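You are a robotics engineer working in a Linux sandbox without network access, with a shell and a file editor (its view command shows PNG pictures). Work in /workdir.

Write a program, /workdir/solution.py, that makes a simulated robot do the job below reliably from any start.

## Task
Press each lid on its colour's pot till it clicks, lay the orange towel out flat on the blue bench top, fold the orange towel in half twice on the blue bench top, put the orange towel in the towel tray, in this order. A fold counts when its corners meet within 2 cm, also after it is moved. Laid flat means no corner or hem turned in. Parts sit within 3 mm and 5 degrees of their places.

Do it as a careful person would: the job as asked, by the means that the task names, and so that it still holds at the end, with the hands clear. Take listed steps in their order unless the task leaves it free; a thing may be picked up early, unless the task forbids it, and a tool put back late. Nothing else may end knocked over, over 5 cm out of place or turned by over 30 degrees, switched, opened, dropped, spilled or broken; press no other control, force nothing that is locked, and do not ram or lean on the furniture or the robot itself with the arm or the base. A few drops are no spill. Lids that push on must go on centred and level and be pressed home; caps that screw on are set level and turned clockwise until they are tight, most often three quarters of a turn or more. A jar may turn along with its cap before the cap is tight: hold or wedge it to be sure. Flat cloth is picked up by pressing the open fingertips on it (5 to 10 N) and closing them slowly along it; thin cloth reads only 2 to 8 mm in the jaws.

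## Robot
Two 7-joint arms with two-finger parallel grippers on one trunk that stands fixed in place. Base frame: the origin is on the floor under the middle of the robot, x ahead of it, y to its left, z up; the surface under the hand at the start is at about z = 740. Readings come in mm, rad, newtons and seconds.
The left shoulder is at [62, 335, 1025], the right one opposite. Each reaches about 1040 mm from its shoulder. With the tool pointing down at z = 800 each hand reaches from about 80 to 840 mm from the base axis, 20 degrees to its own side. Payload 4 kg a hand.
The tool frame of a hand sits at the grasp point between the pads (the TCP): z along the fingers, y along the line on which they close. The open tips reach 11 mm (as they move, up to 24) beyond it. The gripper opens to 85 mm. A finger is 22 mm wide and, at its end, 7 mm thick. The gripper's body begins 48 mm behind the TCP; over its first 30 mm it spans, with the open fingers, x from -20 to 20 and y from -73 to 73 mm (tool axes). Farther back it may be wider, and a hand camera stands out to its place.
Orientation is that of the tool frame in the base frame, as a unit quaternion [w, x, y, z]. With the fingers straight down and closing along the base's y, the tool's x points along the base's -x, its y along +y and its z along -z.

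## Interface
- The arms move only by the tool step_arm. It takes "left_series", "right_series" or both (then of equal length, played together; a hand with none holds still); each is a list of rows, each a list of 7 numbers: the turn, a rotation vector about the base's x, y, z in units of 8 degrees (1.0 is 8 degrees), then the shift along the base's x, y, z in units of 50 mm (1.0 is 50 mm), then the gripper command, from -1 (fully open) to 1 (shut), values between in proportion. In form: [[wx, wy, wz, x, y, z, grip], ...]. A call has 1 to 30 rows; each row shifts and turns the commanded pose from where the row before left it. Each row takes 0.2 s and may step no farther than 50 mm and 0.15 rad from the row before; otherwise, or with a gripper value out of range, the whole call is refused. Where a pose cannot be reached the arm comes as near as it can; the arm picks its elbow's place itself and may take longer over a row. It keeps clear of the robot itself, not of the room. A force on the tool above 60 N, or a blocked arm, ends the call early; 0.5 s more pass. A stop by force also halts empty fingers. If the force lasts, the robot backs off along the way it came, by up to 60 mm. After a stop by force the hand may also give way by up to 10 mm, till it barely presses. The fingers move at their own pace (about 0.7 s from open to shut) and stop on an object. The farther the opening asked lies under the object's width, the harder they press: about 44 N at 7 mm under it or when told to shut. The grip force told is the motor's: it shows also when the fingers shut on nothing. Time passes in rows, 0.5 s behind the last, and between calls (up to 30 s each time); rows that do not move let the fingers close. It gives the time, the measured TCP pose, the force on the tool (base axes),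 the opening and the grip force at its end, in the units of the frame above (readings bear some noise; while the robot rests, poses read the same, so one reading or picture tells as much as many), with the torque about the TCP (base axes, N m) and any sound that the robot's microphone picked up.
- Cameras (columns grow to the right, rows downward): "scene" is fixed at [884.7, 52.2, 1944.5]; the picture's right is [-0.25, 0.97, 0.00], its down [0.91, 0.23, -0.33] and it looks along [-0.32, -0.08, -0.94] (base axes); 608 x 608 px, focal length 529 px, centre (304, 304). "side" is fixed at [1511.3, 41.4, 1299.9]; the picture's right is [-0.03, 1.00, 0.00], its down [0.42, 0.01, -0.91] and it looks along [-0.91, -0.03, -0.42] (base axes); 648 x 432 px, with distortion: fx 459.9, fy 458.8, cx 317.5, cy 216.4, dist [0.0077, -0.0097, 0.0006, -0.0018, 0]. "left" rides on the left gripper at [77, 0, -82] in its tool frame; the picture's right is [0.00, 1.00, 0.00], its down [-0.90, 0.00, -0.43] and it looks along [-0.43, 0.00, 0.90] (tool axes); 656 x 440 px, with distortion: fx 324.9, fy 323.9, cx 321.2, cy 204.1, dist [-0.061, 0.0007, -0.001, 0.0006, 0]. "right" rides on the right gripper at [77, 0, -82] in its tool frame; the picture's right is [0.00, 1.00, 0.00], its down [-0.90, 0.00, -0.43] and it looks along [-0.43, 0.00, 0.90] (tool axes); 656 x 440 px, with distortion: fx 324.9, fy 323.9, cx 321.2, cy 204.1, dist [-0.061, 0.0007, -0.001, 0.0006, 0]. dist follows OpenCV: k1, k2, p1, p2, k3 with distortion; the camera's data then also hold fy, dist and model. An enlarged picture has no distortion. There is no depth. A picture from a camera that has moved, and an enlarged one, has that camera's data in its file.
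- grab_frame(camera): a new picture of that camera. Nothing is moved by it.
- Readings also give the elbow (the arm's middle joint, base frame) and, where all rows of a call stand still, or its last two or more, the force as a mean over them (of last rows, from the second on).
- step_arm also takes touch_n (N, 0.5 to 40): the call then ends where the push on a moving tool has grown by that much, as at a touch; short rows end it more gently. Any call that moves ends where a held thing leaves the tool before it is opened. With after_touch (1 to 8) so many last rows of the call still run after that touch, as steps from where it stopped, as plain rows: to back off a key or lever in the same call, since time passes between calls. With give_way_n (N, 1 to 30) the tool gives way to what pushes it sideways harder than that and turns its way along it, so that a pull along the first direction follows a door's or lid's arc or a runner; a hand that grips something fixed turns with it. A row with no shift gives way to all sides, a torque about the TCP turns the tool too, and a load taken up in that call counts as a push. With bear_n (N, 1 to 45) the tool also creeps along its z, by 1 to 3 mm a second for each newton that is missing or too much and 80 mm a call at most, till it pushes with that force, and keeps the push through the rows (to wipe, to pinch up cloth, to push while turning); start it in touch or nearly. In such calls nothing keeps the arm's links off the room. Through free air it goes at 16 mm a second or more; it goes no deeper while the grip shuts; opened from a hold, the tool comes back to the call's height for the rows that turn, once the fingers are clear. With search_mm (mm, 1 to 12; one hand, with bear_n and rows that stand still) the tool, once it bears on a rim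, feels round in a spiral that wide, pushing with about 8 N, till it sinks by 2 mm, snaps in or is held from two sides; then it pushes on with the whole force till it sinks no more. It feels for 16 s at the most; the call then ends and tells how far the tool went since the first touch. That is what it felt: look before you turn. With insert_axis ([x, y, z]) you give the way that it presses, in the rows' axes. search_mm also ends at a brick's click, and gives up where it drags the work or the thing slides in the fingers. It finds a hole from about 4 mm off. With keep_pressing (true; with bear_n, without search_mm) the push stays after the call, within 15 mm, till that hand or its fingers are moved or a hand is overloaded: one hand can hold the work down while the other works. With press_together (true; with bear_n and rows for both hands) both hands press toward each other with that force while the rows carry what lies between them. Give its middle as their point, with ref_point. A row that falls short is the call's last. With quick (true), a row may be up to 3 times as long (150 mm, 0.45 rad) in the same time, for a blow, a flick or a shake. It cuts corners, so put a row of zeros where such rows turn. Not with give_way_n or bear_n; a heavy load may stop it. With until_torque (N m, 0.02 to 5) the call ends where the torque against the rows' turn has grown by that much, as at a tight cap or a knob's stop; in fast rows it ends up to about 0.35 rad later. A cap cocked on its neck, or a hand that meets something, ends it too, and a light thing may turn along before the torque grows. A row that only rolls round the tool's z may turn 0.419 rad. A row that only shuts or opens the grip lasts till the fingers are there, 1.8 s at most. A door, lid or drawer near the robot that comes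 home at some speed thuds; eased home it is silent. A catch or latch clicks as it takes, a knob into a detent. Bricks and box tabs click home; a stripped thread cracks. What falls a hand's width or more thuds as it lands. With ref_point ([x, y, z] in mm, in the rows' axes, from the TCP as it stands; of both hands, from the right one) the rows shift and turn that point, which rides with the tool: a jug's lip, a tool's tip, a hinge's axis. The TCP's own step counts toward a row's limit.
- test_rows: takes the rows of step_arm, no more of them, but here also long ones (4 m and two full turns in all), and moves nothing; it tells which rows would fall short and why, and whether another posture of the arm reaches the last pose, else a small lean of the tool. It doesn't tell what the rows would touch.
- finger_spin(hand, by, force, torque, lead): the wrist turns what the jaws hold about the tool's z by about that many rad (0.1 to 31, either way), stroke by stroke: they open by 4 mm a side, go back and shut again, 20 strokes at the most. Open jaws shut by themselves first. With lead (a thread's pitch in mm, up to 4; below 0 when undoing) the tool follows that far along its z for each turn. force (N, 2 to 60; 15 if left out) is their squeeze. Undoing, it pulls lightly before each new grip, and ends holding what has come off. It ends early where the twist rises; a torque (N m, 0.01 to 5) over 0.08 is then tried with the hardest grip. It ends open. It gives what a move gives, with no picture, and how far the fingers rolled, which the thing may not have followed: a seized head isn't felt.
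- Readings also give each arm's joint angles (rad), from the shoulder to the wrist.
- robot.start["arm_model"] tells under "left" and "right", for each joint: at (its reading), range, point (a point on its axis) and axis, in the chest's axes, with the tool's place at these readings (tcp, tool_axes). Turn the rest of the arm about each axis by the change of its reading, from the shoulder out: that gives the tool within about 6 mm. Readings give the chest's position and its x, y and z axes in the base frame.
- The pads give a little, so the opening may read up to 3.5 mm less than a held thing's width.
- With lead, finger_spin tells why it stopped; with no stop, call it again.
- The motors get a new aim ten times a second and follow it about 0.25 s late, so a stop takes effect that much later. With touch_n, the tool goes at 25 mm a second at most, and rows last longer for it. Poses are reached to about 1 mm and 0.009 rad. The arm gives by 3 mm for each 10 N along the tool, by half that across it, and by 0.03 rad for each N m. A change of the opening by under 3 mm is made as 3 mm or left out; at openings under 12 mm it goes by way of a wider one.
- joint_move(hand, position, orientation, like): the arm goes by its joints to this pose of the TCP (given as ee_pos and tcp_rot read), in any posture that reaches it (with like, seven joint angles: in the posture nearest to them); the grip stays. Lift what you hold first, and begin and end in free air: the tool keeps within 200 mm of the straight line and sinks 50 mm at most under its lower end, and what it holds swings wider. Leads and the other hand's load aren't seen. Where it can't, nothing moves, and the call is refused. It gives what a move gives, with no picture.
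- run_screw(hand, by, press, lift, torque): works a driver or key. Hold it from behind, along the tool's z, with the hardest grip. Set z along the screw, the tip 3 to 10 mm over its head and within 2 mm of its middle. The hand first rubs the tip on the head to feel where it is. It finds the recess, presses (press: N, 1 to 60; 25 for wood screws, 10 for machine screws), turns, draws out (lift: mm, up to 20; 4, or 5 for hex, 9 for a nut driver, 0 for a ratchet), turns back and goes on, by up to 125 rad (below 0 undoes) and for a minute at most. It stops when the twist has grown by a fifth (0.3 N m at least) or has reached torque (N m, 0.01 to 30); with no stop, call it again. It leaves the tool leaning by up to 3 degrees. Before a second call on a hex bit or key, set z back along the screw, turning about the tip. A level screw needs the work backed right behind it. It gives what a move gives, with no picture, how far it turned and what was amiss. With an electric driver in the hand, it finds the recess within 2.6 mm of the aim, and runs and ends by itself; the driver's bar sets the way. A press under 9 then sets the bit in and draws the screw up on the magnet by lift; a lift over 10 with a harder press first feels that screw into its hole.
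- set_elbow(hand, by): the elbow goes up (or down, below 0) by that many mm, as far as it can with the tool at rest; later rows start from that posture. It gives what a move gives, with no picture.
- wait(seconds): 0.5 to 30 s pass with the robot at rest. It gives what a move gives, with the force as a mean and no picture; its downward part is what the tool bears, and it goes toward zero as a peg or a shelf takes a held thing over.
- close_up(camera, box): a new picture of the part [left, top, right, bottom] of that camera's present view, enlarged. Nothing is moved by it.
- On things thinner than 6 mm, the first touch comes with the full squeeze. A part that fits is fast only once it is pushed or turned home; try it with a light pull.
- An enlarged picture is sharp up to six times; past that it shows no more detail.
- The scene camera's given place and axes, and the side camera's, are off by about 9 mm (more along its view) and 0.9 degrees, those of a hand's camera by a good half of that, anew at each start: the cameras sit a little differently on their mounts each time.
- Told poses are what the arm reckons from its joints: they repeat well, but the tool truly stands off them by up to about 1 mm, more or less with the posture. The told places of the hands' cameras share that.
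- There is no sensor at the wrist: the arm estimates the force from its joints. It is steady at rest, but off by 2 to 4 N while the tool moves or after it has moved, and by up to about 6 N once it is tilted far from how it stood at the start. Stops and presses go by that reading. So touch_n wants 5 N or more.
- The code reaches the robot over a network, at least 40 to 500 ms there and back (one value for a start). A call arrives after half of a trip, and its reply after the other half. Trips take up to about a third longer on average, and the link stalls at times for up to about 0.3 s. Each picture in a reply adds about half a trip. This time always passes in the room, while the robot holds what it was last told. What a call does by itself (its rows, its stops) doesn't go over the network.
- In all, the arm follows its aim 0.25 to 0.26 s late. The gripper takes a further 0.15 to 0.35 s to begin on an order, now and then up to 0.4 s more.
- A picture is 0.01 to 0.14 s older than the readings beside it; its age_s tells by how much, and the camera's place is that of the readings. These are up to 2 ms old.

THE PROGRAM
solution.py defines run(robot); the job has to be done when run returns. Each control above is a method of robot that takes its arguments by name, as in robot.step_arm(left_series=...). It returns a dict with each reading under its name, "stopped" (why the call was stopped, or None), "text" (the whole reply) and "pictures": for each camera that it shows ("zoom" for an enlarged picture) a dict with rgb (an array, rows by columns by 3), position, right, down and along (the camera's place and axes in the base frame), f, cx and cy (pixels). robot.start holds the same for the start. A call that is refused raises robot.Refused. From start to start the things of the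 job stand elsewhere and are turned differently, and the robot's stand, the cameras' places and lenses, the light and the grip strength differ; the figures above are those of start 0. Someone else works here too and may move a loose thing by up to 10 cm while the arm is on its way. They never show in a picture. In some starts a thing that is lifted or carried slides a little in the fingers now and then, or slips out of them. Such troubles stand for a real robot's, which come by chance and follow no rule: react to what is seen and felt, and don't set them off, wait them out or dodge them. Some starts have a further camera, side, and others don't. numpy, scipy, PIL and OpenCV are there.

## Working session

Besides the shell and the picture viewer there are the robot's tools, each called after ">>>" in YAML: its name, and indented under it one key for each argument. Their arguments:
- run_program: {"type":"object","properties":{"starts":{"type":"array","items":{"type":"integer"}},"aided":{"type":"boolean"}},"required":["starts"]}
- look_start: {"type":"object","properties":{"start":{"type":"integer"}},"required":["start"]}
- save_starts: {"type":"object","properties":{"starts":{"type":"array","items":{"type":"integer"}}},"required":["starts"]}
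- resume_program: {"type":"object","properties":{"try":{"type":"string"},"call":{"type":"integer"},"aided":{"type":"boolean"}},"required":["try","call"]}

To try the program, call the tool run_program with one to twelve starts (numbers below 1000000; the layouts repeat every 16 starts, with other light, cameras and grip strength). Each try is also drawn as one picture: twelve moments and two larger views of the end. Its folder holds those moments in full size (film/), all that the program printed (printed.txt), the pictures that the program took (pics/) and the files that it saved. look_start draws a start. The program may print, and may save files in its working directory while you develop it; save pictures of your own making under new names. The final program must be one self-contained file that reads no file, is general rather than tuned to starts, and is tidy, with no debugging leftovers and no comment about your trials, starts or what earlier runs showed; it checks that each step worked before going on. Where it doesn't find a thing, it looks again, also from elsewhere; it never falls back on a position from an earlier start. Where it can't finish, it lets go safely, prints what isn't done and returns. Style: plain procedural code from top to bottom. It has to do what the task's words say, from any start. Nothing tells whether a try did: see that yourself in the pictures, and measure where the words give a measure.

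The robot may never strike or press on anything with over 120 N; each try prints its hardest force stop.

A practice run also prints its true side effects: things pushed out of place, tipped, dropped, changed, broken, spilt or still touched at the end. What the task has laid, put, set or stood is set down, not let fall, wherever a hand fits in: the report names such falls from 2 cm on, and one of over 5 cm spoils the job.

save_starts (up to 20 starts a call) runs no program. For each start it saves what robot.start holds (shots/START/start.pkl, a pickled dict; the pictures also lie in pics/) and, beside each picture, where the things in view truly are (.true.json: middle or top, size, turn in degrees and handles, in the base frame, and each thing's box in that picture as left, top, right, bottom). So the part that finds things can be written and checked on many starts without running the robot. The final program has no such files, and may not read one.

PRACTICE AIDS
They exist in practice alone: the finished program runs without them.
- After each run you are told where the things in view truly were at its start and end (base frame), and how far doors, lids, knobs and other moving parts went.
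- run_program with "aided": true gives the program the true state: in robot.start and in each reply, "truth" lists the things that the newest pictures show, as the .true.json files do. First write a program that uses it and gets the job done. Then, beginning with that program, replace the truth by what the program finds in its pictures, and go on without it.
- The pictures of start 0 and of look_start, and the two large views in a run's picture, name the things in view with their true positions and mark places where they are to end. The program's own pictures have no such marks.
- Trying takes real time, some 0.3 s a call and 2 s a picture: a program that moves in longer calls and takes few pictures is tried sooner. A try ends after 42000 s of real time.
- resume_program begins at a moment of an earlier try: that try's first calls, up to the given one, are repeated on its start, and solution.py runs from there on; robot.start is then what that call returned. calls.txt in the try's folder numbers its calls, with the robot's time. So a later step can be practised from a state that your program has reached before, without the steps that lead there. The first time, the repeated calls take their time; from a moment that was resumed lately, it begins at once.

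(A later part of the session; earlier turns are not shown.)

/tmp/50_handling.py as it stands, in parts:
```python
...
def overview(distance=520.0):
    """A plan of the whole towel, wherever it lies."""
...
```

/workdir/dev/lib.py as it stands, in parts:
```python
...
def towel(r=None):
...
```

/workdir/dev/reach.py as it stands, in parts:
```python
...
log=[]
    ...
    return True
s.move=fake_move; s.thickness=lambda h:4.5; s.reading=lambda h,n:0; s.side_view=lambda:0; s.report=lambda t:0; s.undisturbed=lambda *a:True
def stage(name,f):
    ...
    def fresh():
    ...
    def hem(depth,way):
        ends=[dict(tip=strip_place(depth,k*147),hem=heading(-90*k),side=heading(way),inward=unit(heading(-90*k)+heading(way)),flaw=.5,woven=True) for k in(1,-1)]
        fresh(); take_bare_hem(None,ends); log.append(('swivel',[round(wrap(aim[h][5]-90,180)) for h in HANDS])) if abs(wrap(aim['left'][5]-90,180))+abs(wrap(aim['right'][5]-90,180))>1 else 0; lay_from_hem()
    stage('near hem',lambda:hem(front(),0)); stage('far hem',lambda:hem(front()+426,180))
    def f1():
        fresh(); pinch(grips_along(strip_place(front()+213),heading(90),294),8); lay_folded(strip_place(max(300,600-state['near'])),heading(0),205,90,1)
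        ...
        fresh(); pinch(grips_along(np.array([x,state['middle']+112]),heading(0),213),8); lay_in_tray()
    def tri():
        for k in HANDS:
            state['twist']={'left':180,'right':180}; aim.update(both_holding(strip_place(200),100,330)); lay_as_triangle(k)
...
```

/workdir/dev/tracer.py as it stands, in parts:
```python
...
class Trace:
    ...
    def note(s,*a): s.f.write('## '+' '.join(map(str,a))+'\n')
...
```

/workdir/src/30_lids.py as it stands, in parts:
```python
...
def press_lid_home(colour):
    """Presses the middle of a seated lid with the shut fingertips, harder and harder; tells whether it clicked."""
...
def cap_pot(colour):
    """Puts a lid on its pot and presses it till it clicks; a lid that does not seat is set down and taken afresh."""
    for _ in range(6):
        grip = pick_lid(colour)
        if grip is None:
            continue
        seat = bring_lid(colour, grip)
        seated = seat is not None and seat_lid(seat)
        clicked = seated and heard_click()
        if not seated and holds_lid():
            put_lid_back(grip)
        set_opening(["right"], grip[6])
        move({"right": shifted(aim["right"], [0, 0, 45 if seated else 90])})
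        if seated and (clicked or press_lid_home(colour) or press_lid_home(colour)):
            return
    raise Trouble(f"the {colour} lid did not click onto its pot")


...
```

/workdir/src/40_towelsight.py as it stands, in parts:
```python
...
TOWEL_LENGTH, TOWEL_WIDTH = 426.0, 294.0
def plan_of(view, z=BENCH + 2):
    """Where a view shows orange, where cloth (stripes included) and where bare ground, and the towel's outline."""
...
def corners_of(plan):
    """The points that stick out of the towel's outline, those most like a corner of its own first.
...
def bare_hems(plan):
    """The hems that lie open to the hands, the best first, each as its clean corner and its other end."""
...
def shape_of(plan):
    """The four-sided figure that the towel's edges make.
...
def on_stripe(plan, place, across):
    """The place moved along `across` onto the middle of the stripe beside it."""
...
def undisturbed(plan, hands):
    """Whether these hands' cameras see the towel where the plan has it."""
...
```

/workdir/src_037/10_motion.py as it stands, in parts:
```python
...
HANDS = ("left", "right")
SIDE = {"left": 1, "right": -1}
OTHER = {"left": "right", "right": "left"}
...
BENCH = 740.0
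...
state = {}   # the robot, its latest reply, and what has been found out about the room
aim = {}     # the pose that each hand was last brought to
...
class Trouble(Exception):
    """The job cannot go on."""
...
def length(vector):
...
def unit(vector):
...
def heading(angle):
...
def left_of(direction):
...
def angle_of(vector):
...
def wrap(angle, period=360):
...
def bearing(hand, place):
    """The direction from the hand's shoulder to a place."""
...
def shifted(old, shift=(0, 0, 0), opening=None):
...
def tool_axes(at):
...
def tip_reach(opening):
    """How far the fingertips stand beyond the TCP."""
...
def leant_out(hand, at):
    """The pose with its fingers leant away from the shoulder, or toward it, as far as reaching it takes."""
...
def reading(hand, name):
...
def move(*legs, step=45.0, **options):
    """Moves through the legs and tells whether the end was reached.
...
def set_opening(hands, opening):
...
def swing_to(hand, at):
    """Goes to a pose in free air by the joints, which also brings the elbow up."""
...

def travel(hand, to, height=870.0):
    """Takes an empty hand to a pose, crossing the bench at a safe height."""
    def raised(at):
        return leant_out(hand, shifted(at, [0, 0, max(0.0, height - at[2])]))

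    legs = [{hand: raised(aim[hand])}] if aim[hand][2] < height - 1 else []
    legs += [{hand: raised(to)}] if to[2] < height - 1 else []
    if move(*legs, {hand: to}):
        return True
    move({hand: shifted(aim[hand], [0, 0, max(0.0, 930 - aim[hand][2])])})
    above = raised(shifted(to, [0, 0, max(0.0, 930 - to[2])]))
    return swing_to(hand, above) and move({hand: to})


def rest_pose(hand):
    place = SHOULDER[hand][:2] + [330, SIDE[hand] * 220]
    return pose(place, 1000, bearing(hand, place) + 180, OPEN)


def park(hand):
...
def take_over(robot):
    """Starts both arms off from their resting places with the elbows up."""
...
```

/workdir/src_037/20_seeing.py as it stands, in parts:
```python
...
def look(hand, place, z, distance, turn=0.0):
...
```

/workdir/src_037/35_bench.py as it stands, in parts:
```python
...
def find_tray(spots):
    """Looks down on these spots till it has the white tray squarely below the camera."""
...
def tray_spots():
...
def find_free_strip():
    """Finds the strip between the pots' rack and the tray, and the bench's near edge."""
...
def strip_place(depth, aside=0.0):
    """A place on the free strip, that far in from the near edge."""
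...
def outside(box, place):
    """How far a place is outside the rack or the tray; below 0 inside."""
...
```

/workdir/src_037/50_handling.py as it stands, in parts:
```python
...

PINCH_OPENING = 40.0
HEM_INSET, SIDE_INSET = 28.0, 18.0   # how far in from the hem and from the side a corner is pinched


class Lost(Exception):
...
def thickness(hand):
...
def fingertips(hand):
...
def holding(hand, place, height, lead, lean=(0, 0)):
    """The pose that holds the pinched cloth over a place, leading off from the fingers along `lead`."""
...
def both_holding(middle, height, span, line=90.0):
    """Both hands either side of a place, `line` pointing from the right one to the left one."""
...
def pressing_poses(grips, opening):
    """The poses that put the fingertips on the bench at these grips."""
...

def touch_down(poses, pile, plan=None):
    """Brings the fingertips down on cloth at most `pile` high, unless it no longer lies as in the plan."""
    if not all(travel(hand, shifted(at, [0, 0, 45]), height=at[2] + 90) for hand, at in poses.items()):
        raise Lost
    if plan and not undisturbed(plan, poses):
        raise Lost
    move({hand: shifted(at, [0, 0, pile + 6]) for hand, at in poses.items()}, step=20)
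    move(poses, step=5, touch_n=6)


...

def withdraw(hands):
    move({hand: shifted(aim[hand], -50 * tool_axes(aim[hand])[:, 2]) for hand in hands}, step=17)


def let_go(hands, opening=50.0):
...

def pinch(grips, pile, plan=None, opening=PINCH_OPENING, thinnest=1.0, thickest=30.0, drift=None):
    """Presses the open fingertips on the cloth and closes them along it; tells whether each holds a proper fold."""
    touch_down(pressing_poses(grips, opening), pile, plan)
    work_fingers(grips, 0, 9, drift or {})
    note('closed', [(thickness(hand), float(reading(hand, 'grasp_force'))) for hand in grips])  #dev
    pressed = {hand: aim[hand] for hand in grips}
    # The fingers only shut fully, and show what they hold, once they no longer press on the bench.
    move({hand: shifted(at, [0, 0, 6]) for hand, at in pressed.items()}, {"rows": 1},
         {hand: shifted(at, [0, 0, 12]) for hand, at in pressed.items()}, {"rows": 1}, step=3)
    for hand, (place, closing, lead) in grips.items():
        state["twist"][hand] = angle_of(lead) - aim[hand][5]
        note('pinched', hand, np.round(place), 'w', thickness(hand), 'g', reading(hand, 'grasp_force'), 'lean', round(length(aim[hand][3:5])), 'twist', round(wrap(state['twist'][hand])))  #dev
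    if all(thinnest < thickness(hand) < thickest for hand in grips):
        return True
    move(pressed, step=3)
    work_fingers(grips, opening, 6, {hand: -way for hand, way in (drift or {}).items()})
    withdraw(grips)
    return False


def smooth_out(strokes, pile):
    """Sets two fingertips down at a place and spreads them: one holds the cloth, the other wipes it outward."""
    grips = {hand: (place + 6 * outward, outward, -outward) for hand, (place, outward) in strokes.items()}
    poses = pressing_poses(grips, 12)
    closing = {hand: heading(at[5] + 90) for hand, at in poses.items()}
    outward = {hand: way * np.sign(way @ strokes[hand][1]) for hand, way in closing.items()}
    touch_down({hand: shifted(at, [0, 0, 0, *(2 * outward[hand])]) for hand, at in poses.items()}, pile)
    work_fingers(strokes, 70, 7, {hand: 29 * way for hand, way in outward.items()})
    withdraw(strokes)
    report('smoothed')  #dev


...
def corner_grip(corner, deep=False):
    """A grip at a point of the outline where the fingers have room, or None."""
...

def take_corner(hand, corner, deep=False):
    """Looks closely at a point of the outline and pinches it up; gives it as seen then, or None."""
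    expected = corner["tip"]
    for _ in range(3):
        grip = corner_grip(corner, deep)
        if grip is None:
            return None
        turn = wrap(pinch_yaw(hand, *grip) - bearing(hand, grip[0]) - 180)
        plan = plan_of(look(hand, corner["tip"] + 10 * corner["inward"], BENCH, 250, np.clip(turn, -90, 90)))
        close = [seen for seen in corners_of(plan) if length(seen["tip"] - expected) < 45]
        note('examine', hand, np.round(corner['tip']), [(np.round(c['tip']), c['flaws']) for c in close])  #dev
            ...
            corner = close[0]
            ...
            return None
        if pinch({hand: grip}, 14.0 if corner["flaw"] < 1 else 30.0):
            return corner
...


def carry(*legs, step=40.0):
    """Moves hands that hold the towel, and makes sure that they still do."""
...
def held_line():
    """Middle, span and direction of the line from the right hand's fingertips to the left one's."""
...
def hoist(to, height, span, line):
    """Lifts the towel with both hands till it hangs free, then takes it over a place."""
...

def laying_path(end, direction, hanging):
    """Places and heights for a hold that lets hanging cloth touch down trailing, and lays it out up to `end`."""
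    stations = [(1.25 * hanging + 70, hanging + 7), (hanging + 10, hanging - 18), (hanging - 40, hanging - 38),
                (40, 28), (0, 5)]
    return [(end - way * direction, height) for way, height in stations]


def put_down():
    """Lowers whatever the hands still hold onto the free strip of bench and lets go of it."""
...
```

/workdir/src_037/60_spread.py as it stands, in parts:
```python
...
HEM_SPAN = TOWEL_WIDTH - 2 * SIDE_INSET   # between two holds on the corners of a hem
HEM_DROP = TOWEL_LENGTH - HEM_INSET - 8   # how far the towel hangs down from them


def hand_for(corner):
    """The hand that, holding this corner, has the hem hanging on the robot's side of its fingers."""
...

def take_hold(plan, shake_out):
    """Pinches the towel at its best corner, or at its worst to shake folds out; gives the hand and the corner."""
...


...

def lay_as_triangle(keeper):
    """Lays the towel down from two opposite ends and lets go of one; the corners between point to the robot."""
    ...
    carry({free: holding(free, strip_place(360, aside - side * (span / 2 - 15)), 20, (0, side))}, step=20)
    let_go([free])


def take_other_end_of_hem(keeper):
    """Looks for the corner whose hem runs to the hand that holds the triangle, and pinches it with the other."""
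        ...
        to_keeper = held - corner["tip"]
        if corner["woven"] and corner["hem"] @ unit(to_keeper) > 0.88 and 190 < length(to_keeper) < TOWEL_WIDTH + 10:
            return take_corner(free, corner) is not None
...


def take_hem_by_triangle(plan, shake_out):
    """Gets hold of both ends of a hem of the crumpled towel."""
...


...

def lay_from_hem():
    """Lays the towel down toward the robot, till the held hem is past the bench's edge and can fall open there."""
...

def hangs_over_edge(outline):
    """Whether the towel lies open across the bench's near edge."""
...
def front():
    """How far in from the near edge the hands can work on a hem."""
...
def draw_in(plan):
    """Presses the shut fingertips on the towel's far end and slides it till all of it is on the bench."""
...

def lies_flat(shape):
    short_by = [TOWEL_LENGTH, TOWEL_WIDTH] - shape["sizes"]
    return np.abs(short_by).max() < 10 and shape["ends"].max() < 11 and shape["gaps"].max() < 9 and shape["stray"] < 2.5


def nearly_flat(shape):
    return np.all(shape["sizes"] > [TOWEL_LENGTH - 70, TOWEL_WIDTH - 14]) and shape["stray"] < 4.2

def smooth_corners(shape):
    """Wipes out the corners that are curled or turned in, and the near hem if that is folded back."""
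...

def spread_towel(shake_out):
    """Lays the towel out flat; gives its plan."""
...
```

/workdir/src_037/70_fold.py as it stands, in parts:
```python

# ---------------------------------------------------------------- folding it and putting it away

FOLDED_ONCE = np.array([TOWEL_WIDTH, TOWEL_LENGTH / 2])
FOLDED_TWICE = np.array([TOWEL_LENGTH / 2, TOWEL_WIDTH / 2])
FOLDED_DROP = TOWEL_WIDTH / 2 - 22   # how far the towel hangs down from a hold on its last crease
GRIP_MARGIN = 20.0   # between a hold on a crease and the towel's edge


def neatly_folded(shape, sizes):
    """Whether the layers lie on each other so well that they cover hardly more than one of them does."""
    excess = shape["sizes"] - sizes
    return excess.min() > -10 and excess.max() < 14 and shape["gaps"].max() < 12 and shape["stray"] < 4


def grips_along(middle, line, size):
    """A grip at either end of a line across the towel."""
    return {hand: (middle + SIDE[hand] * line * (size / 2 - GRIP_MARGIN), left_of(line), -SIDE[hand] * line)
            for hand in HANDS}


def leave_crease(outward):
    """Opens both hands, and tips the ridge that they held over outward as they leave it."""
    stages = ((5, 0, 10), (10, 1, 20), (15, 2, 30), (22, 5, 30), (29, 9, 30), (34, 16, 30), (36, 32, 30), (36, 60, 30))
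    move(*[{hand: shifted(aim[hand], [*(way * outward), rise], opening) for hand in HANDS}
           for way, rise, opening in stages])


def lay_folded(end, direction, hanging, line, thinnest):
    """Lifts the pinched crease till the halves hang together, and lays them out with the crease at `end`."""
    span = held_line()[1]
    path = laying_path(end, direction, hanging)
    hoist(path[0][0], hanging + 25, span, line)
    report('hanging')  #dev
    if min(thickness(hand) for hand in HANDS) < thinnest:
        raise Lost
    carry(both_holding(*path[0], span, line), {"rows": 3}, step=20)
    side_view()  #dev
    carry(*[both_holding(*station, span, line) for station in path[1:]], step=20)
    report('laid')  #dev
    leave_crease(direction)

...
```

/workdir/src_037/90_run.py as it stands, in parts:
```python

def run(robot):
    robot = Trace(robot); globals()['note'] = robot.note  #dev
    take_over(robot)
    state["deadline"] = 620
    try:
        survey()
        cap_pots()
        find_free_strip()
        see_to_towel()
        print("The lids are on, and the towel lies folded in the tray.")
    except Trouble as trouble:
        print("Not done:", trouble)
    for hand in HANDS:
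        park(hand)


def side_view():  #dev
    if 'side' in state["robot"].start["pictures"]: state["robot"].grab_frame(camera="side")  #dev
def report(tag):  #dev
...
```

```bash
cd /workdir && grep -hE '^## (REL|REPORT|shape)' runs/037_start1/trace.txt | cut -c1-210; echo; grep -hE '^## (REL|shape)' runs/036_start1/trace.txt | cut -c1-210 | tail -14
```

```text
## REL down [(105, 143, 4), (106, -144, 14), (108, -151, 1), (103, 144, 4)] most 296 flat 296 top 754.0 [(40.0, 0.5, 2.2), (40.3, 0.0, 1.7)]
## REL closed [(104, 128, 4), (106, -126, 13), (109, -133, 1), (103, 130, 4)] most 263 flat 263 top 761.0 [(4.0, 6.4, 10.2), (2.0, 36.7, 8.9)]
## REL up [(102, 130, 4), (105, -128, 14), (107, -134, 1), (101, 131, 4)] most 266 flat 266 top 769.0 [(3.6, 6.1, -0.9), (2.0, 37.0, 1.2)]
## REL opened [(103, 131, 4), (105, -131, 14), (108, -138, 1), (104, 132, 2)] most 270 flat 270 top 769.0 [(43.6, 0.1, -0.9), (43.9, 0.1, 0.5)]
## REL down [(102, 132, 4), (106, -132, 14), (109, -138, 1), (103, 133, 2)] most 271 flat 271 top 767.0 [(43.6, 0.3, 0.3), (43.9, 0.2, 2.4)]
## REL closed [(103, 112, 3), (111, -102, 12), (114, -109, 1), (103, 117, 2)] most 226 flat 226 top 777.0 [(4.0, 37.0, 7.9), (4.3, 10.2, 7.7)]
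## REL up [(103, 111, 3), (110, -103, 13), (114, -111, 1), (104, 116, 2)] most 226 flat 226 top 783.0 [(4.0, 36.5, 0.2), (4.0, 9.4, 0.1)]
## REL hanging [(98, 4, 36), (104, -34, 48), (115, -3, 41), (101, -5, 34)] most 40 flat 38 top 923.0 [(4.0, 36.6, 1.1), (4.0, 9.2, -0.4)]
## REL laid [(108, -92, 2), (109, -108, 15), (118, -106, 2), (109, -105, 1)] most 21 flat 17 top 782.0 [(4.0, 37.7, 8.7), (4.0, 9.0, 1.8)]
## REL released [(106, -106, 2), (107, -123, 16), (115, -122, 4), (107, -119, 1)] most 22 flat 18 top 766.0 [(30.1, 0.2, 1.2), (30.1, 0.1, -0.4)]
## REPORT overview hems 22 9 sides 13 14 diag 18 16 top 766.0 open 0.26 [[626, 18, 2], [627, 1, 16], [635, 2, 4], [627, 5, 1]]
## shape [526.  70.] -1 [213.8 146. ] [8.9 5.7] [ 1.6 11.6  2.3  5.9] 1.8
## REL down [(100, -114, 2), (101, -131, 16), (109, -129, 4), (101, -127, 1)] most 22 flat 18 top 763.0 [(39.6, 0.1, 2.5), (40.3, 0.1, 0.5)]
## REL closed [(96, -118, 3), (90, -130, 18), (98, -134, 8), (97, -130, 4)] most 20 flat 16 top 767.0 [(4.3, 37.1, 3.5), (3.2, 37.0, 2.6)]
## REL up [(95, -117, 3), (88, -128, 19), (95, -132, 9), (95, -128, 6)] most 21 flat 15 top 778.0 [(4.3, 37.0, 0.6), (2.9, 36.7, -1.1)]
## REPORT hanging hems 29 3 sides 11 23 diag 11 23 top 943.0 open 0.07 [[643, 494, 50], [635, 468, 59], [646, 484, 47], [648, 484, 49]]
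## REPORT laid hems 40 12 sides 3 30 diag 11 40 top 773.0 open 0.25 [[652, 482, 7], [625, 453, 6], [642, 478, 5], [654, 481, 5]]
## REL released [(101, 154, 6), (80, 132, 6), (88, 160, 5), (100, 160, 5)] most 34 flat 34 top 764.0 [(30.1, 0.0, 0.4), (29.5, 0.1, -0.4)]
## REPORT overview hems 30 12 sides 6 29 diag 14 34 top 764.0 open 0.27 [[653, 465, 6], [626, 451, 6], [643, 475, 5], [654, 471, 5]]
## shape [533. 433.] -18 [216.5 158. ] [5.2 7.5] [9.5 3.4 7.1 1.5] 2.1

## REL down [(105, 149, 4), (107, -137, 14), (108, -145, 1), (103, 152, 3)] most 297 flat 297 top 754.0 [(40.0, 0.2, 1.9), (40.3, 0.3, 1.1)]
## REL closed [(106, 133, 4), (101, -128, 13), (103, -134, 1), (104, 135, 4)] most 269 flat 269 top 764.0 [(6.5, 14.5, 8.2), (3.2, 14.2, 9.2)]
## REL up 3 [(107, 132, 4), (100, -128, 13), (103, -134, 1), (104, 134, 4)] most 269 flat 269 top 764.0 [(6.5, 14.7, 5.2), (3.2, 13.6, 6.1)]
## REL up 2 [(107, 131, 4), (100, -129, 13), (103, -135, 1), (105, 134, 4)] most 269 flat 269 top 764.0 [(6.5, 14.9, 2.5), (3.2, 13.3, 3.2)]
## REL up 2 [(107, 132, 4), (98, -129, 13), (101, -135, 1), (106, 133, 4)] most 268 flat 268 top 762.0 [(6.5, 14.6, 0.0), (2.9, 11.7, 0.6)]
## REL up 5 [(107, 131, 4), (99, -129, 14), (102, -135, 1), (105, 133, 4)] most 268 flat 268 top 768.0 [(6.5, 15.0, -0.9), (2.0, 9.6, 1.2)]
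## REL hanging [(100, 7, 44), (92, -26, 49), (104, -5, 39), (100, -4, 41)] most 35 flat 34 top 933.0 [(5.9, 14.3, 1.0), (2.0, 9.5, 1.4)]
```

```bash
cd /workdir && python3 - <<'E'
def sub(f,a,b):
    t=open(f).read(); assert t.count(a)==1,(f,a,t.count(a))
    open(f,'w').write(t.replace(a,b))
def between(f,a,b,new):
    t=open(f).read(); i=t.index(a); j=t.index(b,i) if b else len(t)
    open(f,'w').write(t[:i]+new+t[j:])
sub('src/30_lids.py','''        if seated and (clicked or press_lid_home(colour) or press_lid_home(colour)):
            return
''','''        if seated and (clicked or press_lid_home(colour) or press_lid_home(colour)):
            del state["lids"][colour]
            return
''')
f='src/10_motion.py'
between(f,'def travel(','def rest_pose','''def raise_elbow(hand):
    try:
        state["reply"] = state["robot"].set_elbow(hand=hand, by=200)
    except state["robot"].Refused:
        pass


def travel(hand, to, height=870.0):
    """Takes an empty hand to a pose, crossing the bench at a safe height; tells whether it got there."""
    def raised(at):
        return leant_out(hand, shifted(at, [0, 0, max(0.0, height - at[2])]))

    def cross():
        return move(*[{hand: raised(at)} for at in (aim[hand], to) if at[2] < height - 1], {hand: to})

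    if cross():
        return True
    for arm in HANDS:
        raise_elbow(arm)
    if cross():
        return True
    move({hand: shifted(aim[hand], [0, 0, max(0.0, 930 - aim[hand][2])])})
    above = raised(shifted(to, [0, 0, max(0.0, 930 - to[2])]))
    return swing_to(hand, above) and move({hand: to})


''')
f='src/50_handling.py'
sub(f,'''PINCH_OPENING = 40.0
''','''PINCH_OPENING = 40.0
NIP_OPENING = 24.0   # takes up only the top one of several layers
EASING = 14.0        # how far a new pinch is lifted before its thickness is read
''')
between(f,'def touch_down','def withdraw','''def hover(poses, plan):
    """Brings the hands over these poses; tells whether the towel still lies as in the plan, if there is one."""
    if not all(travel(hand, shifted(at, [0, 0, 45]), height=at[2] + 90) for hand, at in poses.items()):
        raise Lost
    return plan is None or undisturbed(plan, poses)


def touch_down(poses, pile, plan=None):
    """Brings the fingertips down on cloth at most `pile` high, unless it has been moved; tells whether it did."""
    if not hover(poses, plan):
        return False
    move({hand: shifted(at, [0, 0, pile + 6]) for hand, at in poses.items()}, step=20)
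    move(poses, step=5, touch_n=6)
    return True


def finger_rows(hands, opening, pace, drift=None):
    """Legs that open or shut the fingers by `pace` a row, their tips level; each hand shifts by its drift meanwhile."""
    before = max(aim[hand][6] for hand in hands)
    legs = []
    for part in np.linspace(0, 1, round(abs(opening - before) / pace) + 1)[1:]:
        width = before + part * (opening - before)
        sink = tip_reach(before) - tip_reach(width)
        # Rows that also shift a little do not wait for the fingers, which then move evenly.
        legs.append({hand: shifted(aim[hand], sink * tool_axes(aim[hand])[:, 2]
                                   + part * np.append(drift[hand] if drift else (0.5, 0), 0), width) for hand in hands})
    return legs


def work_fingers(hands, opening, force, drift=None):
    """Opens or shuts the fingers slowly while they press on the cloth."""
    move({"rows": 2}, *finger_rows(hands, opening, 5, drift), bear_n=force)


def ease_up(grips):
    """Lifts new holds a little: the fingers only shut fully, and show what they have, once they are off the bench."""
    halfway, lifted = ({hand: shifted(aim[hand], [0, 0, part * EASING]) for hand in grips} for part in (0.5, 1))
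    move(halfway, {"rows": 1}, lifted, {"rows": 1}, step=EASING / 4)
    for hand, (place, closing, lead) in grips.items():
        state["twist"][hand] = angle_of(lead) - aim[hand][5]
        note('pinched', hand, np.round(place), 'w', thickness(hand), 'g', reading(hand, 'grasp_force'), 'lean', round(length(aim[hand][3:5])), 'twist', round(wrap(state['twist'][hand])))  #dev


def ease_down(hands):
    move({hand: shifted(aim[hand], [0, 0, -EASING]) for hand in hands}, step=EASING / 4)


''')
between(f,'def pinch(grips','def smooth_out','''def undo_pinch(hands, opening):
    """Presses the pinched cloth on the bench again, and spreads it with the opening fingers."""
    ease_down(hands)
    work_fingers(hands, opening, 6)
    withdraw(hands)


def pinch(grips, pile, plan=None, opening=PINCH_OPENING):
    """Presses the open fingertips on the cloth and closes them along it; tells whether each hand holds a fold."""
    if not touch_down(pressing_poses(grips, opening), pile, plan):
        return False
    work_fingers(grips, 0, 9)
    ease_up(grips)
    if all(thickness(hand) > 1 for hand in grips):
        return True
    undo_pinch(grips, opening)
    return False


''')
sub(f,'def take_corner(hand, corner, deep=False):','def take_corner(hand, corner, deep=False, first_opening=PINCH_OPENING):')
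sub(f,'''    expected = corner["tip"]
    for _ in range(3):
''','''    expected = corner["tip"]
    for opening in (first_opening, PINCH_OPENING):
''')
sub(f,'''14.0 if corner["flaw"] < 1 else 30.0):''','''14.0 if corner["flaw"] < 1 else 30.0, opening=opening):''')
sub(f,'''def laying_path(end, direction, hanging):''','''def laying_path(end, direction, hanging, last_height=5.0):''')
sub(f,'(40, 28), (0, 5)]','(40, 28), (0, last_height)]')

f='src/60_spread.py'
sub(f,'''hangs down from them
''','''hangs down from them
CLEAN = 0.8                               # the most flaw that a corner may have to be trusted as one of the towel's own
''')
between(f,'def take_hold','def lay_as_triangle','''def take_hold(plan, stacked):
    """Pinches the towel at its best corner; gives the hand, and whether it holds one clean corner and no more."""
    for corner in [corner for corner in corners_of(plan) if corner_grip(corner)][:4]:
        hand = hand_for(corner) if corner["woven"] else "left" if corner["inward"][1] < 0 else "right"
        park(OTHER[hand])
        taken = take_corner(hand, corner, first_opening=PINCH_OPENING if corner["woven"] and not stacked else NIP_OPENING)
        if taken:
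            return hand, taken["flaw"] < CLEAN and hand_for(taken) == hand
    raise Lost


def trail_out(hand):
    """Hangs the towel from a hand and trails it out on the bench; gives the corners at its end, the best first."""
    side = SIDE[hand]
    rise = leant_out(hand, shifted(aim[hand], [0, 0, max(0.0, 930 - aim[hand][2])]))
    carry({hand: rise}, {hand: holding(hand, strip_place(210, -side * 140), 530, (0, -side))}, {"rows": 3})
    carry({hand: holding(hand, strip_place(210, side * 120), 270, (0, -side))},
          {hand: holding(hand, strip_place(210, side * 225), 150, (0, -side))}, step=30)
    expected = strip_place(210, -side * 60)
    plan = plan_of(look(OTHER[hand], expected, BENCH, 400, side * 90 - bearing(OTHER[hand], expected)))
    trailing = [corner for corner in corners_of(plan)
                if length(corner["tip"] - fingertips(hand)[:2]) > 215 and side * corner["inward"][1] > -0.2]
    note('trailing', [(np.round(c['tip']), c['flaws']) for c in trailing])  #dev
    return sorted(trailing, key=lambda corner: 40 * np.clip(corner["flaw"], 1, 2) + side * corner["tip"][1])


def leave_lying(hand):
    """Lowers a hold to the bench and lets go, without disturbing the rest of the towel."""
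    park(OTHER[hand])
    place = np.clip(fingertips(hand)[:2], strip_place(0, -160), strip_place(600, 160))
    move({hand: holding(hand, place, 15, (0, -SIDE[hand]))}, step=30)
    let_go([hand])


''')
sub(f,'''    let_go([free])
''','''    let_go([free])
    raise_elbow(keeper)
''')
sub(f,'''corner["hem"] @ unit(to_keeper) > 0.88 and 190 < length(to_keeper) < TOWEL_WIDTH + 10:''','''corner["hem"] @ unit(to_keeper) > 0.88 and 185 < length(to_keeper) < HEM_SPAN + 12:''')
between(f,'def take_hem_by_triangle','def lay_from_hem','''def take_hem_by_triangle(plan, stacked):
    """Tries to get hold of both ends of a hem of the crumpled towel; where it cannot, it leaves cleaner corners bare."""
    keeper, trusted = take_hold(plan, stacked)
    trailing = trail_out(keeper)
    trusted = trusted and thickness(keeper) < 3.5
    note('keeper', keeper, trusted, thickness(keeper), [round(float(c['flaw']), 1) for c in trailing])  #dev
    if trusted or all(corner["flaw"] >= CLEAN for corner in trailing):
        if any(take_corner(OTHER[keeper], corner, deep=trusted) for corner in trailing[:2]):
            lay_as_triangle(keeper)
            if take_other_end_of_hem(keeper):
                return True
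    leave_lying(keeper)
    return False


def take_bare_hem(ends):
    """Pinches both ends of a hem at once; tells whether it has them."""
    left, right = sorted(ends, key=lambda end: -end["tip"][1] - 0.15 * SIDE[hand_for(end)] * TOWEL_WIDTH / 2)
    return pinch({"left": corner_grip(left), "right": corner_grip(right)}, 24)


''')
between(f,'def lies_flat','def nearly_flat','''def lies_flat(shape):
    """Whether the towel shows its full size, straight edges and all four corners."""
    full_size = np.all(shape["sizes"] > [TOWEL_LENGTH - 6, TOWEL_WIDTH - 15])
    return full_size and shape["ends"].max() < 11 and shape["gaps"].max() < 9 and shape["stray"] < 2.5


''')
between(f,'def spread_towel',None,'''def spread_towel(stacked):
    """Lays the towel out flat, choosing each move by how it lies; gives its plan.

    `stacked` tells that it may still be folded, so that what looks like a corner is several of them.
    """
    draws = wipes = misses = 0
    while True:
        plan = overview()
        shape = shape_of(plan)
        if lies_flat(shape):
            return plan
        hems = [hem for hem in bare_hems(plan) if all(corner_grip(end) for end in hem)]
        try:
            if hangs_over_edge(plan["outline"]) and draws < 2 and not stacked:
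                note('ACTION draw')  #dev
                draws += 1
                draw_in(plan)
            elif nearly_flat(shape) and wipes < 1:
                note('ACTION smooth')  #dev
                wipes += 1
                smooth_corners(shape)
            elif state["reply"]["time"] > state["deadline"]:
                raise Trouble("the towel could not be laid out flat in time")
            else:
                note('ACTION', misses, [[(np.round(c['tip']), round(float(c['flaw']), 1)) for c in hem] for hem in hems])  #dev
                if hems and misses < 2 and not stacked:
                    misses += 1
                    held = take_bare_hem(hems[-1 if nearly_flat(shape) else 0])
                else:
                    misses = 0
                    held = take_hem_by_triangle(plan, stacked)
                stacked = False
                if held:
                    lay_from_hem()
                    draws = wipes = 0
        except Lost:
            note('LOST', __import__('traceback').format_exc().split('File')[-2:])  #dev
            put_down()
''')
open('src/70_fold.py','w').write('''

# ---------------------------------------------------------------- folding it and putting it away

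FOLDED_ONCE = np.array([TOWEL_WIDTH, TOWEL_LENGTH / 2])
FOLDED_TWICE = np.array([TOWEL_LENGTH / 2, TOWEL_WIDTH / 2])
FOLDED_DROP = TOWEL_WIDTH / 2 - 22   # how far the towel hangs down from a hold on its last crease
GRIP_MARGIN = 20.0                   # between a hold on a crease and the towel's edge
TOWEL_TIME = 850.0                   # seconds after which no fresh attempt at the towel is begun

# Two ways to leave a crease, as steps outward, upward and in the opening: tipping its ridge over, or letting it sink.
TIPPING = ((5, 0, 10), (10, 1, 20), (15, 2, 30), (22, 5, 30), (29, 9, 30), (34, 16, 30), (36, 32, 30), (36, 60, 30))
SINKING = ((3, 0, 10), (6, 1, 20), (8, 2, 30), (8, 10, 30), (8, 30, 30), (8, 55, 30))


def neatly_folded(shape, sizes):
    """Whether the layers lie on each other so well that they cover hardly more than one of them does."""
    excess = shape["sizes"] - sizes
    return -16 < excess.min() and excess.max() < 10 and max(*shape["ends"], *shape["gaps"]) < 13 and shape["stray"] < 4


def grips_along(middle, line, size):
    """A grip at either end of a line across the towel."""
    return {hand: (middle + SIDE[hand] * line * (size / 2 - GRIP_MARGIN), left_of(line), -SIDE[hand] * line)
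            for hand in HANDS}


def holds_all_layers():
    """The left hand holds where the first fold joins the layers; the right one, at the hems, needs them all."""
    return 1 < thickness("left") < 9 and 3.3 < thickness("right") < 9


def leave_crease(outward, steps):
    move(*[{hand: shifted(aim[hand], [*(way * outward), rise], opening) for hand in HANDS}
           for way, rise, opening in steps])
    report('released')  #dev


def lay_folded(path, line):
    """Lifts the pinched crease till the halves hang together, and lays them out along a path."""
    span = held_line()[1]
    hoist(path[0][0], path[0][1] + 18, span, line)
    report('hanging')  #dev
    carry(both_holding(*path[0], span, line), {"rows": 3}, step=20)
    side_view()  #dev
    carry(*[both_holding(*station, span, line) for station in path[1:]], step=20)
    report('laid')  #dev


def fold_across(plan):
    """Folds the flat towel hem to hem, with the crease away from the robot; gives its plan."""
    for _ in range(3):
        shape = shape_of(plan)
        if not lies_flat(shape):
            break
        grips = grips_along(shape["centre"], left_of(shape["along"]), TOWEL_WIDTH)
        grips = {hand: (on_stripe(plan, place, closing), closing, lead) for hand, (place, closing, lead) in grips.items()}
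        if pinch(grips, 8, plan):
            crease = strip_place(max(250, 560 - state["near"]))
            lay_folded(laying_path(crease, heading(0), TOWEL_LENGTH / 2 - 8), 90)
            leave_crease(heading(0), TIPPING)
            return overview(430, crease - [100, 0])
        plan = overview()
    raise Lost


def pinch_both_layers(grips, plan):
    """Pinches up a ridge, then takes it again lower down to get the lower layer too; tells whether it has both."""
    if not pinch(grips, 10, plan):
        return False
    set_opening(HANDS, PINCH_OPENING + 4)
    move(pressing_poses(grips, PINCH_OPENING + 4), step=5, touch_n=6)
    work_fingers(HANDS, 0, 7)
    ease_up(grips)
    if holds_all_layers():
        return True
    undo_pinch(HANDS, 2 * PINCH_OPENING)
    return False


def fold_again(plan):
    """Folds the doubled towel side to side, with the crease to the right; gives its plan."""
    for _ in range(4):
        shape = shape_of(plan)
        if not neatly_folded(shape, FOLDED_ONCE):
            break
        line = left_of(shape["along"]) * np.sign(left_of(shape["along"])[0])
        if pinch_both_layers(grips_along(shape["centre"], line, FOLDED_ONCE[1]), plan):
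            crease = np.array([shape["centre"][0], state["middle"] - 20])
            lay_folded(laying_path(crease, heading(-90), FOLDED_DROP, 20), 0)
            leave_crease(heading(-90), SINKING)
            return overview(400, crease + [0, 50])
        plan = overview(430, shape["centre"])
    raise Lost


def grip_crease(grips, plan):
    """Takes the roll that the last crease makes by its faces, without pressing; tells whether it has all layers."""
    poses = {hand: shifted(at, [0, 0, 9]) for hand, at in pressing_poses(grips, PINCH_OPENING).items()}
    if not hover(poses, plan):
        return False
    move(poses, step=10)
    move(*finger_rows(HANDS, 0, 8), {"rows": 2})
    ease_up(grips)
    if holds_all_layers():
        return True
    ease_down(HANDS)
    let_go(HANDS, PINCH_OPENING)
    return False


def lay_in_tray():
    """Lowers the hanging towel just inside the tray's left wall, and lays it out across from there."""
    centre, along, _ = state["tray"]
    span, line, across = held_line()[1], angle_of(along), left_of(along)
    hoist(centre + 92 * across, FOLDED_DROP + 62, span, line)
    report('hanging')  #dev
    carry({"rows": 2}, both_holding(centre + 92 * across, FOLDED_DROP + 10, span, line), step=20)
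    side_view()  #dev
    stations = ((42, FOLDED_DROP - 14), (15, FOLDED_DROP - 34), (-18, 64), (-38, 36), (-60, 24))
    carry(*[both_holding(centre + way * across, height, span, line) for way, height in stations], step=15)
    report('laid')  #dev
    leave_crease(-across, SINKING)
    move({hand: leant_out(hand, shifted(aim[hand], -110 * tool_axes(aim[hand])[:, 2])) for hand in HANDS})


def put_in_tray(plan):
    """Takes the folded towel by its last crease into the tray, and checks that it lies there as neatly."""
    find_tray([state["tray"][0]] + tray_spots())
    for _ in range(4):
        shape = shape_of(plan)
        if not neatly_folded(shape, FOLDED_TWICE):
            break
        crease = shape["centre"] - (shape["sizes"][1] / 2 - 10) * left_of(shape["along"])
        if grip_crease(grips_along(crease, shape["along"], FOLDED_TWICE[0]), plan):
            lay_in_tray()
            shape = shape_of(overview(400, state["tray"][0]))
            if neatly_folded(shape, FOLDED_TWICE) and max(outside("tray", corner) for corner in shape["corners"]) < 0:
                return
            break
        plan = overview(400, shape["centre"])
    raise Lost


def see_to_towel():
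    """Spreads, folds and puts away the towel, beginning again wherever a step has gone wrong."""
    find_free_strip()
    state["deadline"] = state["reply"]["time"] + TOWEL_TIME
    for attempt in range(5):
        plan = spread_towel(stacked=attempt > 0)
        note('STAGE flat')  #dev
        try:
            plan = fold_across(plan)
            note('STAGE fold1')  #dev
            plan = fold_again(plan)
            note('STAGE fold2')  #dev
            put_in_tray(plan)
            note('STAGE tray')  #dev
            return
        except Lost:
            note('LOST', __import__('traceback').format_exc().split('File')[-2:])  #dev
            put_down()
    raise Trouble("the towel did not come out neatly folded")
''')
between('src/90_run.py','def run(robot):','def side_view','''def run(robot):
    robot = Trace(robot); globals()['note'] = robot.note  #dev
    take_over(robot)
    steps = [(cap_pots, "pressing all lids on"), (see_to_towel, "spreading and folding the towel and putting it in the tray")]
    try:
        while steps:
            steps[0][0]()
            del steps[0]
        print("The lids are on, and the towel lies folded in the tray.")
    except Trouble as trouble:
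        print(f"Stopped, as {trouble}. Not done:", "; ".join(words for _, words in steps))
    for hand in HANDS:
        park(hand)


''')
E
python3 build.py; cat dev/dry.py
```

```text
1537 lines
"""crash check: runs the towel code on stored pictures with a robot that does as told"""
import sys,traceback; sys.path.insert(0,'/workdir/dev')
from viz import *
from solution import *
def fake_move(*legs,step=45,**o):
    for leg in legs:
        for h in HANDS:
            if h in leg: aim[h]=leg[h].copy(); assert aim[h].shape==(7,) and np.isfinite(aim[h]).all()
    state['reply']['time']+=3
    return True
s.move=fake_move; s.thickness=lambda h:4.5; s.reading=lambda h,n:0; s.side_view=lambda:0
s.note=lambda *a:print('   ',*a) if a[0].split()[0] in('ACTION','STAGE','strokes','tray','strip','keeper') else None
def setup():
    state.update(near=330.,middle=20.,twist={},reply={'time':0},deadline=150,rack=(np.array([520.,-250]),heading(0),RACK_HALF),tray=(np.array([537.,434]),heading(-19),TRAY_HALF))
    for h in HANDS: aim[h]=rest_pose(h)
for f in ['012_start1/shot_005','012_start1/shot_056','012_start1/shot_066','012_start0/shot_179','012_start5/shot_140','012_start4/shot_126','022_start1/shot_016','026_start1/shot_013']:
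    v=shot(f'/workdir/runs/{f}.pkl'); s.snap=lambda h:v; setup(); print(f); s.find_tray=lambda x:0
    for fn in (lambda:spread_towel(False),lambda:fold_across(plan_of(v)),lambda:fold_again(plan_of(v)),lambda:put_in_tray(plan_of(v))):
        try: setup(); fn(); print('  ok')
        except (Lost,Trouble) as e: print('  ',type(e).__name__)
v=shot('/workdir/runs/012_start1/shot_066.pkl'); print(find_near_edge())
```

```bash
cd /workdir && python3 - <<'E'
def sub(f,a,b):
    t=open(f).read(); assert t.count(a)==1,(f,a,t.count(a))
    open(f,'w').write(t.replace(a,b))
def between(f,a,b,new):
    t=open(f).read(); i=t.index(a); j=t.index(b,i) if b else len(t)
    open(f,'w').write(t[:i]+new+t[j:])
f='src/60_spread.py'
between(f,'def take_hold','def trail_out','''def can_pinch(hand, corner):
    try:
        pressing_poses({hand: corner_grip(corner)}, PINCH_OPENING)
    except Lost:
        return False
    return True


def take_hold(plan, stacked, skip):
    """Pinches the towel at its best corner after `skip` of them; gives the hand, and whether that corner is clean."""
    corners = [corner for corner in corners_of(plan) if corner_grip(corner)]
    for corner in (corners[skip:] + corners[:skip])[:4]:
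        fitting = hand_for(corner) if corner["woven"] else "left" if corner["inward"][1] < 0 else "right"
        hand = fitting if can_pinch(fitting, corner) else OTHER[fitting]
        park(OTHER[hand])
        taken = take_corner(hand, corner, first_opening=PINCH_OPENING if corner["woven"] and not stacked else NIP_OPENING)
        if taken:
            return hand, taken["flaw"] < CLEAN and hand_for(taken) == hand
    raise Lost


''')
sub(f,'def take_hem_by_triangle(plan, stacked):','def take_hem_by_triangle(plan, stacked, skip):')
sub(f,'take_hold(plan, stacked)\n','take_hold(plan, stacked, skip)\n')
sub(f,'< HEM_SPAN + 12','< HEM_SPAN + 4')
sub(f,'draws = wipes = misses = 0','draws = wipes = hem_grasps = losses = 0')
sub(f,'''        hems = [hem for hem in bare''','''        stacked = stacked and not nearly_flat(shape)
        hems = [hem for hem in bare''')
sub(f,"note('ACTION', misses,","note('ACTION', hem_grasps,")
sub(f,'''                if hems and misses < 2 and not stacked:
                    misses += 1
''','''                if hems and hem_grasps < 3 and not stacked:
                    hem_grasps += 1
''')
sub(f,'''                    misses = 0
                    held = take_hem_by_triangle(plan, stacked)
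                stacked = False
''','''                    hem_grasps = 0
                    held = take_hem_by_triangle(plan, stacked, losses % 3)
                stacked, losses = False, 0
''')
sub(f,'''            put_down()
''','''            losses += 1
            put_down()
''')
sub('src/70_fold.py','-16 < excess.min()','-18 < excess.min()')
f='dev/reach.py'
sub(f,"take_bare_hem(None,ends)","take_bare_hem(ends)")
sub(f,"s.report=lambda t:0;","s.report=lambda t:0; s.raise_elbow=lambda h:0;")
between(f,"    def f1():","    def tri():",'''    cr=strip_place(max(250,560-state['near']))
    def f1():
        fresh(); pinch(grips_along(strip_place(front()+213),heading(90),294),8); lay_folded(laying_path(cr,heading(0),205),90); leave_crease(heading(0),TIPPING)
    x=cr[0]-95
    def f2():
        fresh(); pinch_both_layers(grips_along(np.array([x,state['middle']]),heading(0),213),None); lay_folded(laying_path(np.array([x,state['middle']-20]),heading(-90),FOLDED_DROP,20),0); leave_crease(heading(-90),SINKING)
    def tr():
        fresh(); grip_crease(grips_along(np.array([x,state['middle']-30]),heading(0),213),None); log.append(('yaw',[round(wrap(aim[h][5],180)) for h in HANDS])) if abs(wrap(aim['left'][5],180))+abs(wrap(aim['right'][5],180))>1 else 0; lay_in_tray()
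''')
f='dev/dry.py'
sub(f,"s.side_view=lambda:0\n","s.side_view=lambda:0; s.raise_elbow=lambda h:0; s.report=lambda t:0\n")
E
python3 build.py; python3 dev/reach.py v | grep -E 'fold|tray' | cut -c1-230; python3 dev/dry.py 2>&1 | cut -c1-120 | uniq | tail -60
```

```text
1549 lines
0 fold1 {'lean': 4, 'yaw': 79, 'wrist': 300, 'cam': 115} []
0 fold2 {'lean': 12, 'yaw': 53, 'wrist': 242, 'cam': 197} []
0 tray {'lean': 38, 'yaw': 63, 'wrist': 242, 'cam': 193} []
1 fold1 {'lean': 4, 'yaw': 72, 'wrist': 300, 'cam': 115} []
1 fold2 {'lean': 12, 'yaw': 60, 'wrist': 242, 'cam': 197} []
1 tray {'lean': 56, 'yaw': 83, 'wrist': 242, 'cam': 185} []
2 fold1 {'lean': 4, 'yaw': 73, 'wrist': 300, 'cam': 115} []
2 fold2 {'lean': 12, 'yaw': 60, 'wrist': 242, 'cam': 197} []
2 tray {'lean': 48, 'yaw': 51, 'wrist': 241, 'cam': 196} []
3 fold1 {'lean': 4, 'yaw': 70, 'wrist': 300, 'cam': 115} []
3 fold2 {'lean': 12, 'yaw': 60, 'wrist': 242, 'cam': 197} []
3 tray {'lean': 28, 'yaw': 60, 'wrist': 241, 'cam': 194} []
4 fold1 {'lean': 4, 'yaw': 69, 'wrist': 300, 'cam': 115} []
4 fold2 {'lean': 12, 'yaw': 60, 'wrist': 242, 'cam': 197} []
4 tray {'lean': 62, 'yaw': 81, 'wrist': 242, 'cam': 188} []
5 fold1 {'lean': 4, 'yaw': 76, 'wrist': 300, 'cam': 115} []
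5 fold2 {'lean': 12, 'yaw': 56, 'wrist': 242, 'cam': 197} []
5 tray {'lean': 24, 'yaw': 44, 'wrist': 240, 'cam': 196} []
6 fold1 {'lean': 4, 'yaw': 72, 'wrist': 300, 'cam': 115} []
6 fold2 {'lean': 12, 'yaw': 59, 'wrist': 242, 'cam': 197} []
6 tray {'lean': 32, 'yaw': 52, 'wrist': 240, 'cam': 196} []
7 fold1 {'lean': 4, 'yaw': 72, 'wrist': 300, 'cam': 115} []
7 fold2 {'lean': 12, 'yaw': 57, 'wrist': 242, 'cam': 197} []
7 tray {'lean': 48, 'yaw': 70, 'wrist': 242, 'cam': 191} []
8 fold1 {'lean': 4, 'yaw': 83, 'wrist': 300, 'cam': 115} []
8 fold2 {'lean': 12, 'yaw': 52, 'wrist': 242, 'cam': 197} ['UNREACH l [552, -171, 839, 0, 0, 180, 30]']
8 tray {'lean': 12, 'yaw': 50, 'wrist': 242, 'cam': 197} ['UNREACH l [552, -173, 815, 0, 0, 180, 40]']
9 fold1 {'lean': 4, 'yaw': 78, 'wrist': 300, 'cam': 115} []
9 fold2 {'lean': 12, 'yaw': 54, 'wrist': 242, 'cam': 197} []
9 tray {'lean': 38, 'yaw': 64, 'wrist': 242, 'cam': 194} []
10 fold1 {'lean': 4, 'yaw': 79, 'wrist': 300, 'cam': 115} []
10 fold2 {'lean': 14, 'yaw': 50, 'wrist': 242, 'cam': 197} ['UNREACH l [621, -119, 785, 2, -1, 180, 20]', 'UNREACH l [621, -121, 786, 2, -1, 180, 30]', 'UNREACH l [621, -121, 794, 2, -1, 180, 30]']
10 tray {'lean': 32, 'yaw': 52, 'wrist': 234, 'cam': 195} ['UNREACH l [620, -124, 815, 4, 0, 180, 40]', 'UNREACH l [759, 185, 843, 2, 0, 180, 30]']
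11 fold1 {'lean': 4, 'yaw': 74, 'wrist': 300, 'cam': 115} []
11 fold2 {'lean': 12, 'yaw': 58, 'wrist': 242, 'cam': 197} []
11 tray {'lean': 26, 'yaw': 64, 'wrist': 242, 'cam': 195} []
12 fold1 {'lean': 4, 'yaw': 80, 'wrist': 300, 'cam': 115} []
12 fold2 {'lean': 14, 'yaw': 49, 'wrist': 242, 'cam': 197} ['UNREACH l [621, -118, 784, 2, -1, 180, 10]', 'UNREACH l [621, -121, 785, 2, -1, 180, 20]', 'UNREACH l [621, -123, 786, 2, -1, 180, 30]']
12 tray {'lean': 34, 'yaw': 58, 'wrist': 241, 'cam': 195} ['UNREACH l [746, 186, 843, 0, 0, 175, 30]']
13 fold1 {'lean': 4, 'yaw': 89, 'wrist': 300, 'cam': 115} ['UNREACH l [659, -71, 779, 0, -4, 90, 30]', 'UNREACH l [664, -71, 786, 0, -4, 90, 30]', 'UNREACH l [666, -71, 802, 0, -4, 90, 30]']
13 fold2 {'lean': 24, 'yaw': 45, 'wrist': 206, 'cam': 186} ['UNREACH l [617, -222, 787, 10, -10, 180, 20]', 'UNREACH l [617, -224, 788, 10, -10, 180, 30]', 'UNREACH l [617, -224, 796, 10, -10, 180, 30]']
13 tray {'lean': 25, 'yaw': 50, 'wrist': 173, 'cam': 173} []
14 fold1 {'lean': 4, 'yaw': 81, 'wrist': 300, 'cam': 115} []
14 fold2 {'lean': 12, 'yaw': 53, 'wrist': 242, 'cam': 197} []
14 tray {'lean': 30, 'yaw': 71, 'wrist': 241, 'cam': 192} []
15 fold1 {'lean': 4, 'yaw': 76, 'wrist': 300, 'cam': 115} []
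15 fold2 {'lean': 12, 'yaw': 55, 'wrist': 242, 'cam': 197} []
15 tray {'lean': 30, 'yaw': 44, 'wrist': 240, 'cam': 196} ['UNREACH r [548, 255, 845, 9, 8, 207, 30]']
    ACTION 0 [[(array([795.,  22.]), 0.5), (array([ 789., -230.]), 2.0)]]
    ACTION smooth
    strokes -1 ['left']
    strokes 1 ['right']
    ACTION 1 [[(array([795.,  22.]), 0.5), (array([ 789., -230.]), 2.0)]]
    ACTION smooth
    strokes -1 ['left']
    strokes 1 ['right']
   Trouble
   Lost
012_start5/shot_140
    ACTION smooth
    strokes -1 ['left', 'right']
    strokes 1 ['left']
    ACTION 0 [[(array([ 744., -219.]), 0.4), (array([742.,  64.]), 0.7)], [(array([742.,  64.]), 0.7), (array([ 744., -2
    ACTION smooth
    strokes -1 ['left', 'right']
    strokes 1 ['left']
    ACTION 1 [[(array([ 744., -219.]), 0.4), (array([742.,  64.]), 0.7)], [(array([742.,  64.]), 0.7), (array([ 744., -2
    ACTION smooth
    strokes -1 ['left', 'right']
    strokes 1 ['left']
   Trouble
   Lost
012_start4/shot_126
    ACTION smooth
    strokes -1 ['left', 'right']
    strokes 1 ['left', 'right']
    ACTION 0 [[(array([ 370., -211.]), 0.7), (array([365.,  78.]), 2.0)], [(array([738., 147.]), 0.6), (array([ 760., -1
    ACTION smooth
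    strokes -1 ['left', 'right']
    strokes 1 ['left', 'right']
    ACTION 1 [[(array([ 370., -211.]), 0.7), (array([365.,  78.]), 2.0)], [(array([738., 147.]), 0.6), (array([ 760., -1
    ACTION smooth
    strokes -1 ['left', 'right']
    strokes 1 ['left', 'right']
   Trouble
   Lost
022_start1/shot_016
    ACTION 0 [[(array([342.,  60.]), 0.3), (array([ 533., -169.]), 0.3)], [(array([ 533., -169.]), 0.3), (array([342.,  
    ACTION 1 [[(array([342.,  60.]), 0.3), (array([ 533., -169.]), 0.3)], [(array([ 533., -169.]), 0.3), (array([342.,  
    ACTION 2 [[(array([342.,  60.]), 0.3), (array([ 533., -169.]), 0.3)], [(array([ 533., -169.]), 0.3), (array([342.,  
    ACTION 3 [[(array([342.,  60.]), 0.3), (array([ 533., -169.]), 0.3)], [(array([ 533., -169.]), 0.3), (array([342.,  
    keeper left False 4.5 [0.3, 0.6, 0.3]
   Trouble
   Lost
  ok
   Lost
026_start1/shot_013
    ACTION 0 []
    keeper right False 4.5 [0.3, 0.4, 0.6]
    ACTION 0 []
    keeper right False 4.5 [0.3, 0.4, 0.6]
    ACTION 0 []
    keeper right False 4.5 [0.3, 0.4, 0.6]
    ACTION 0 []
    keeper right False 4.5 [0.3, 0.4, 0.6]
   Trouble
   Lost
322.0
```

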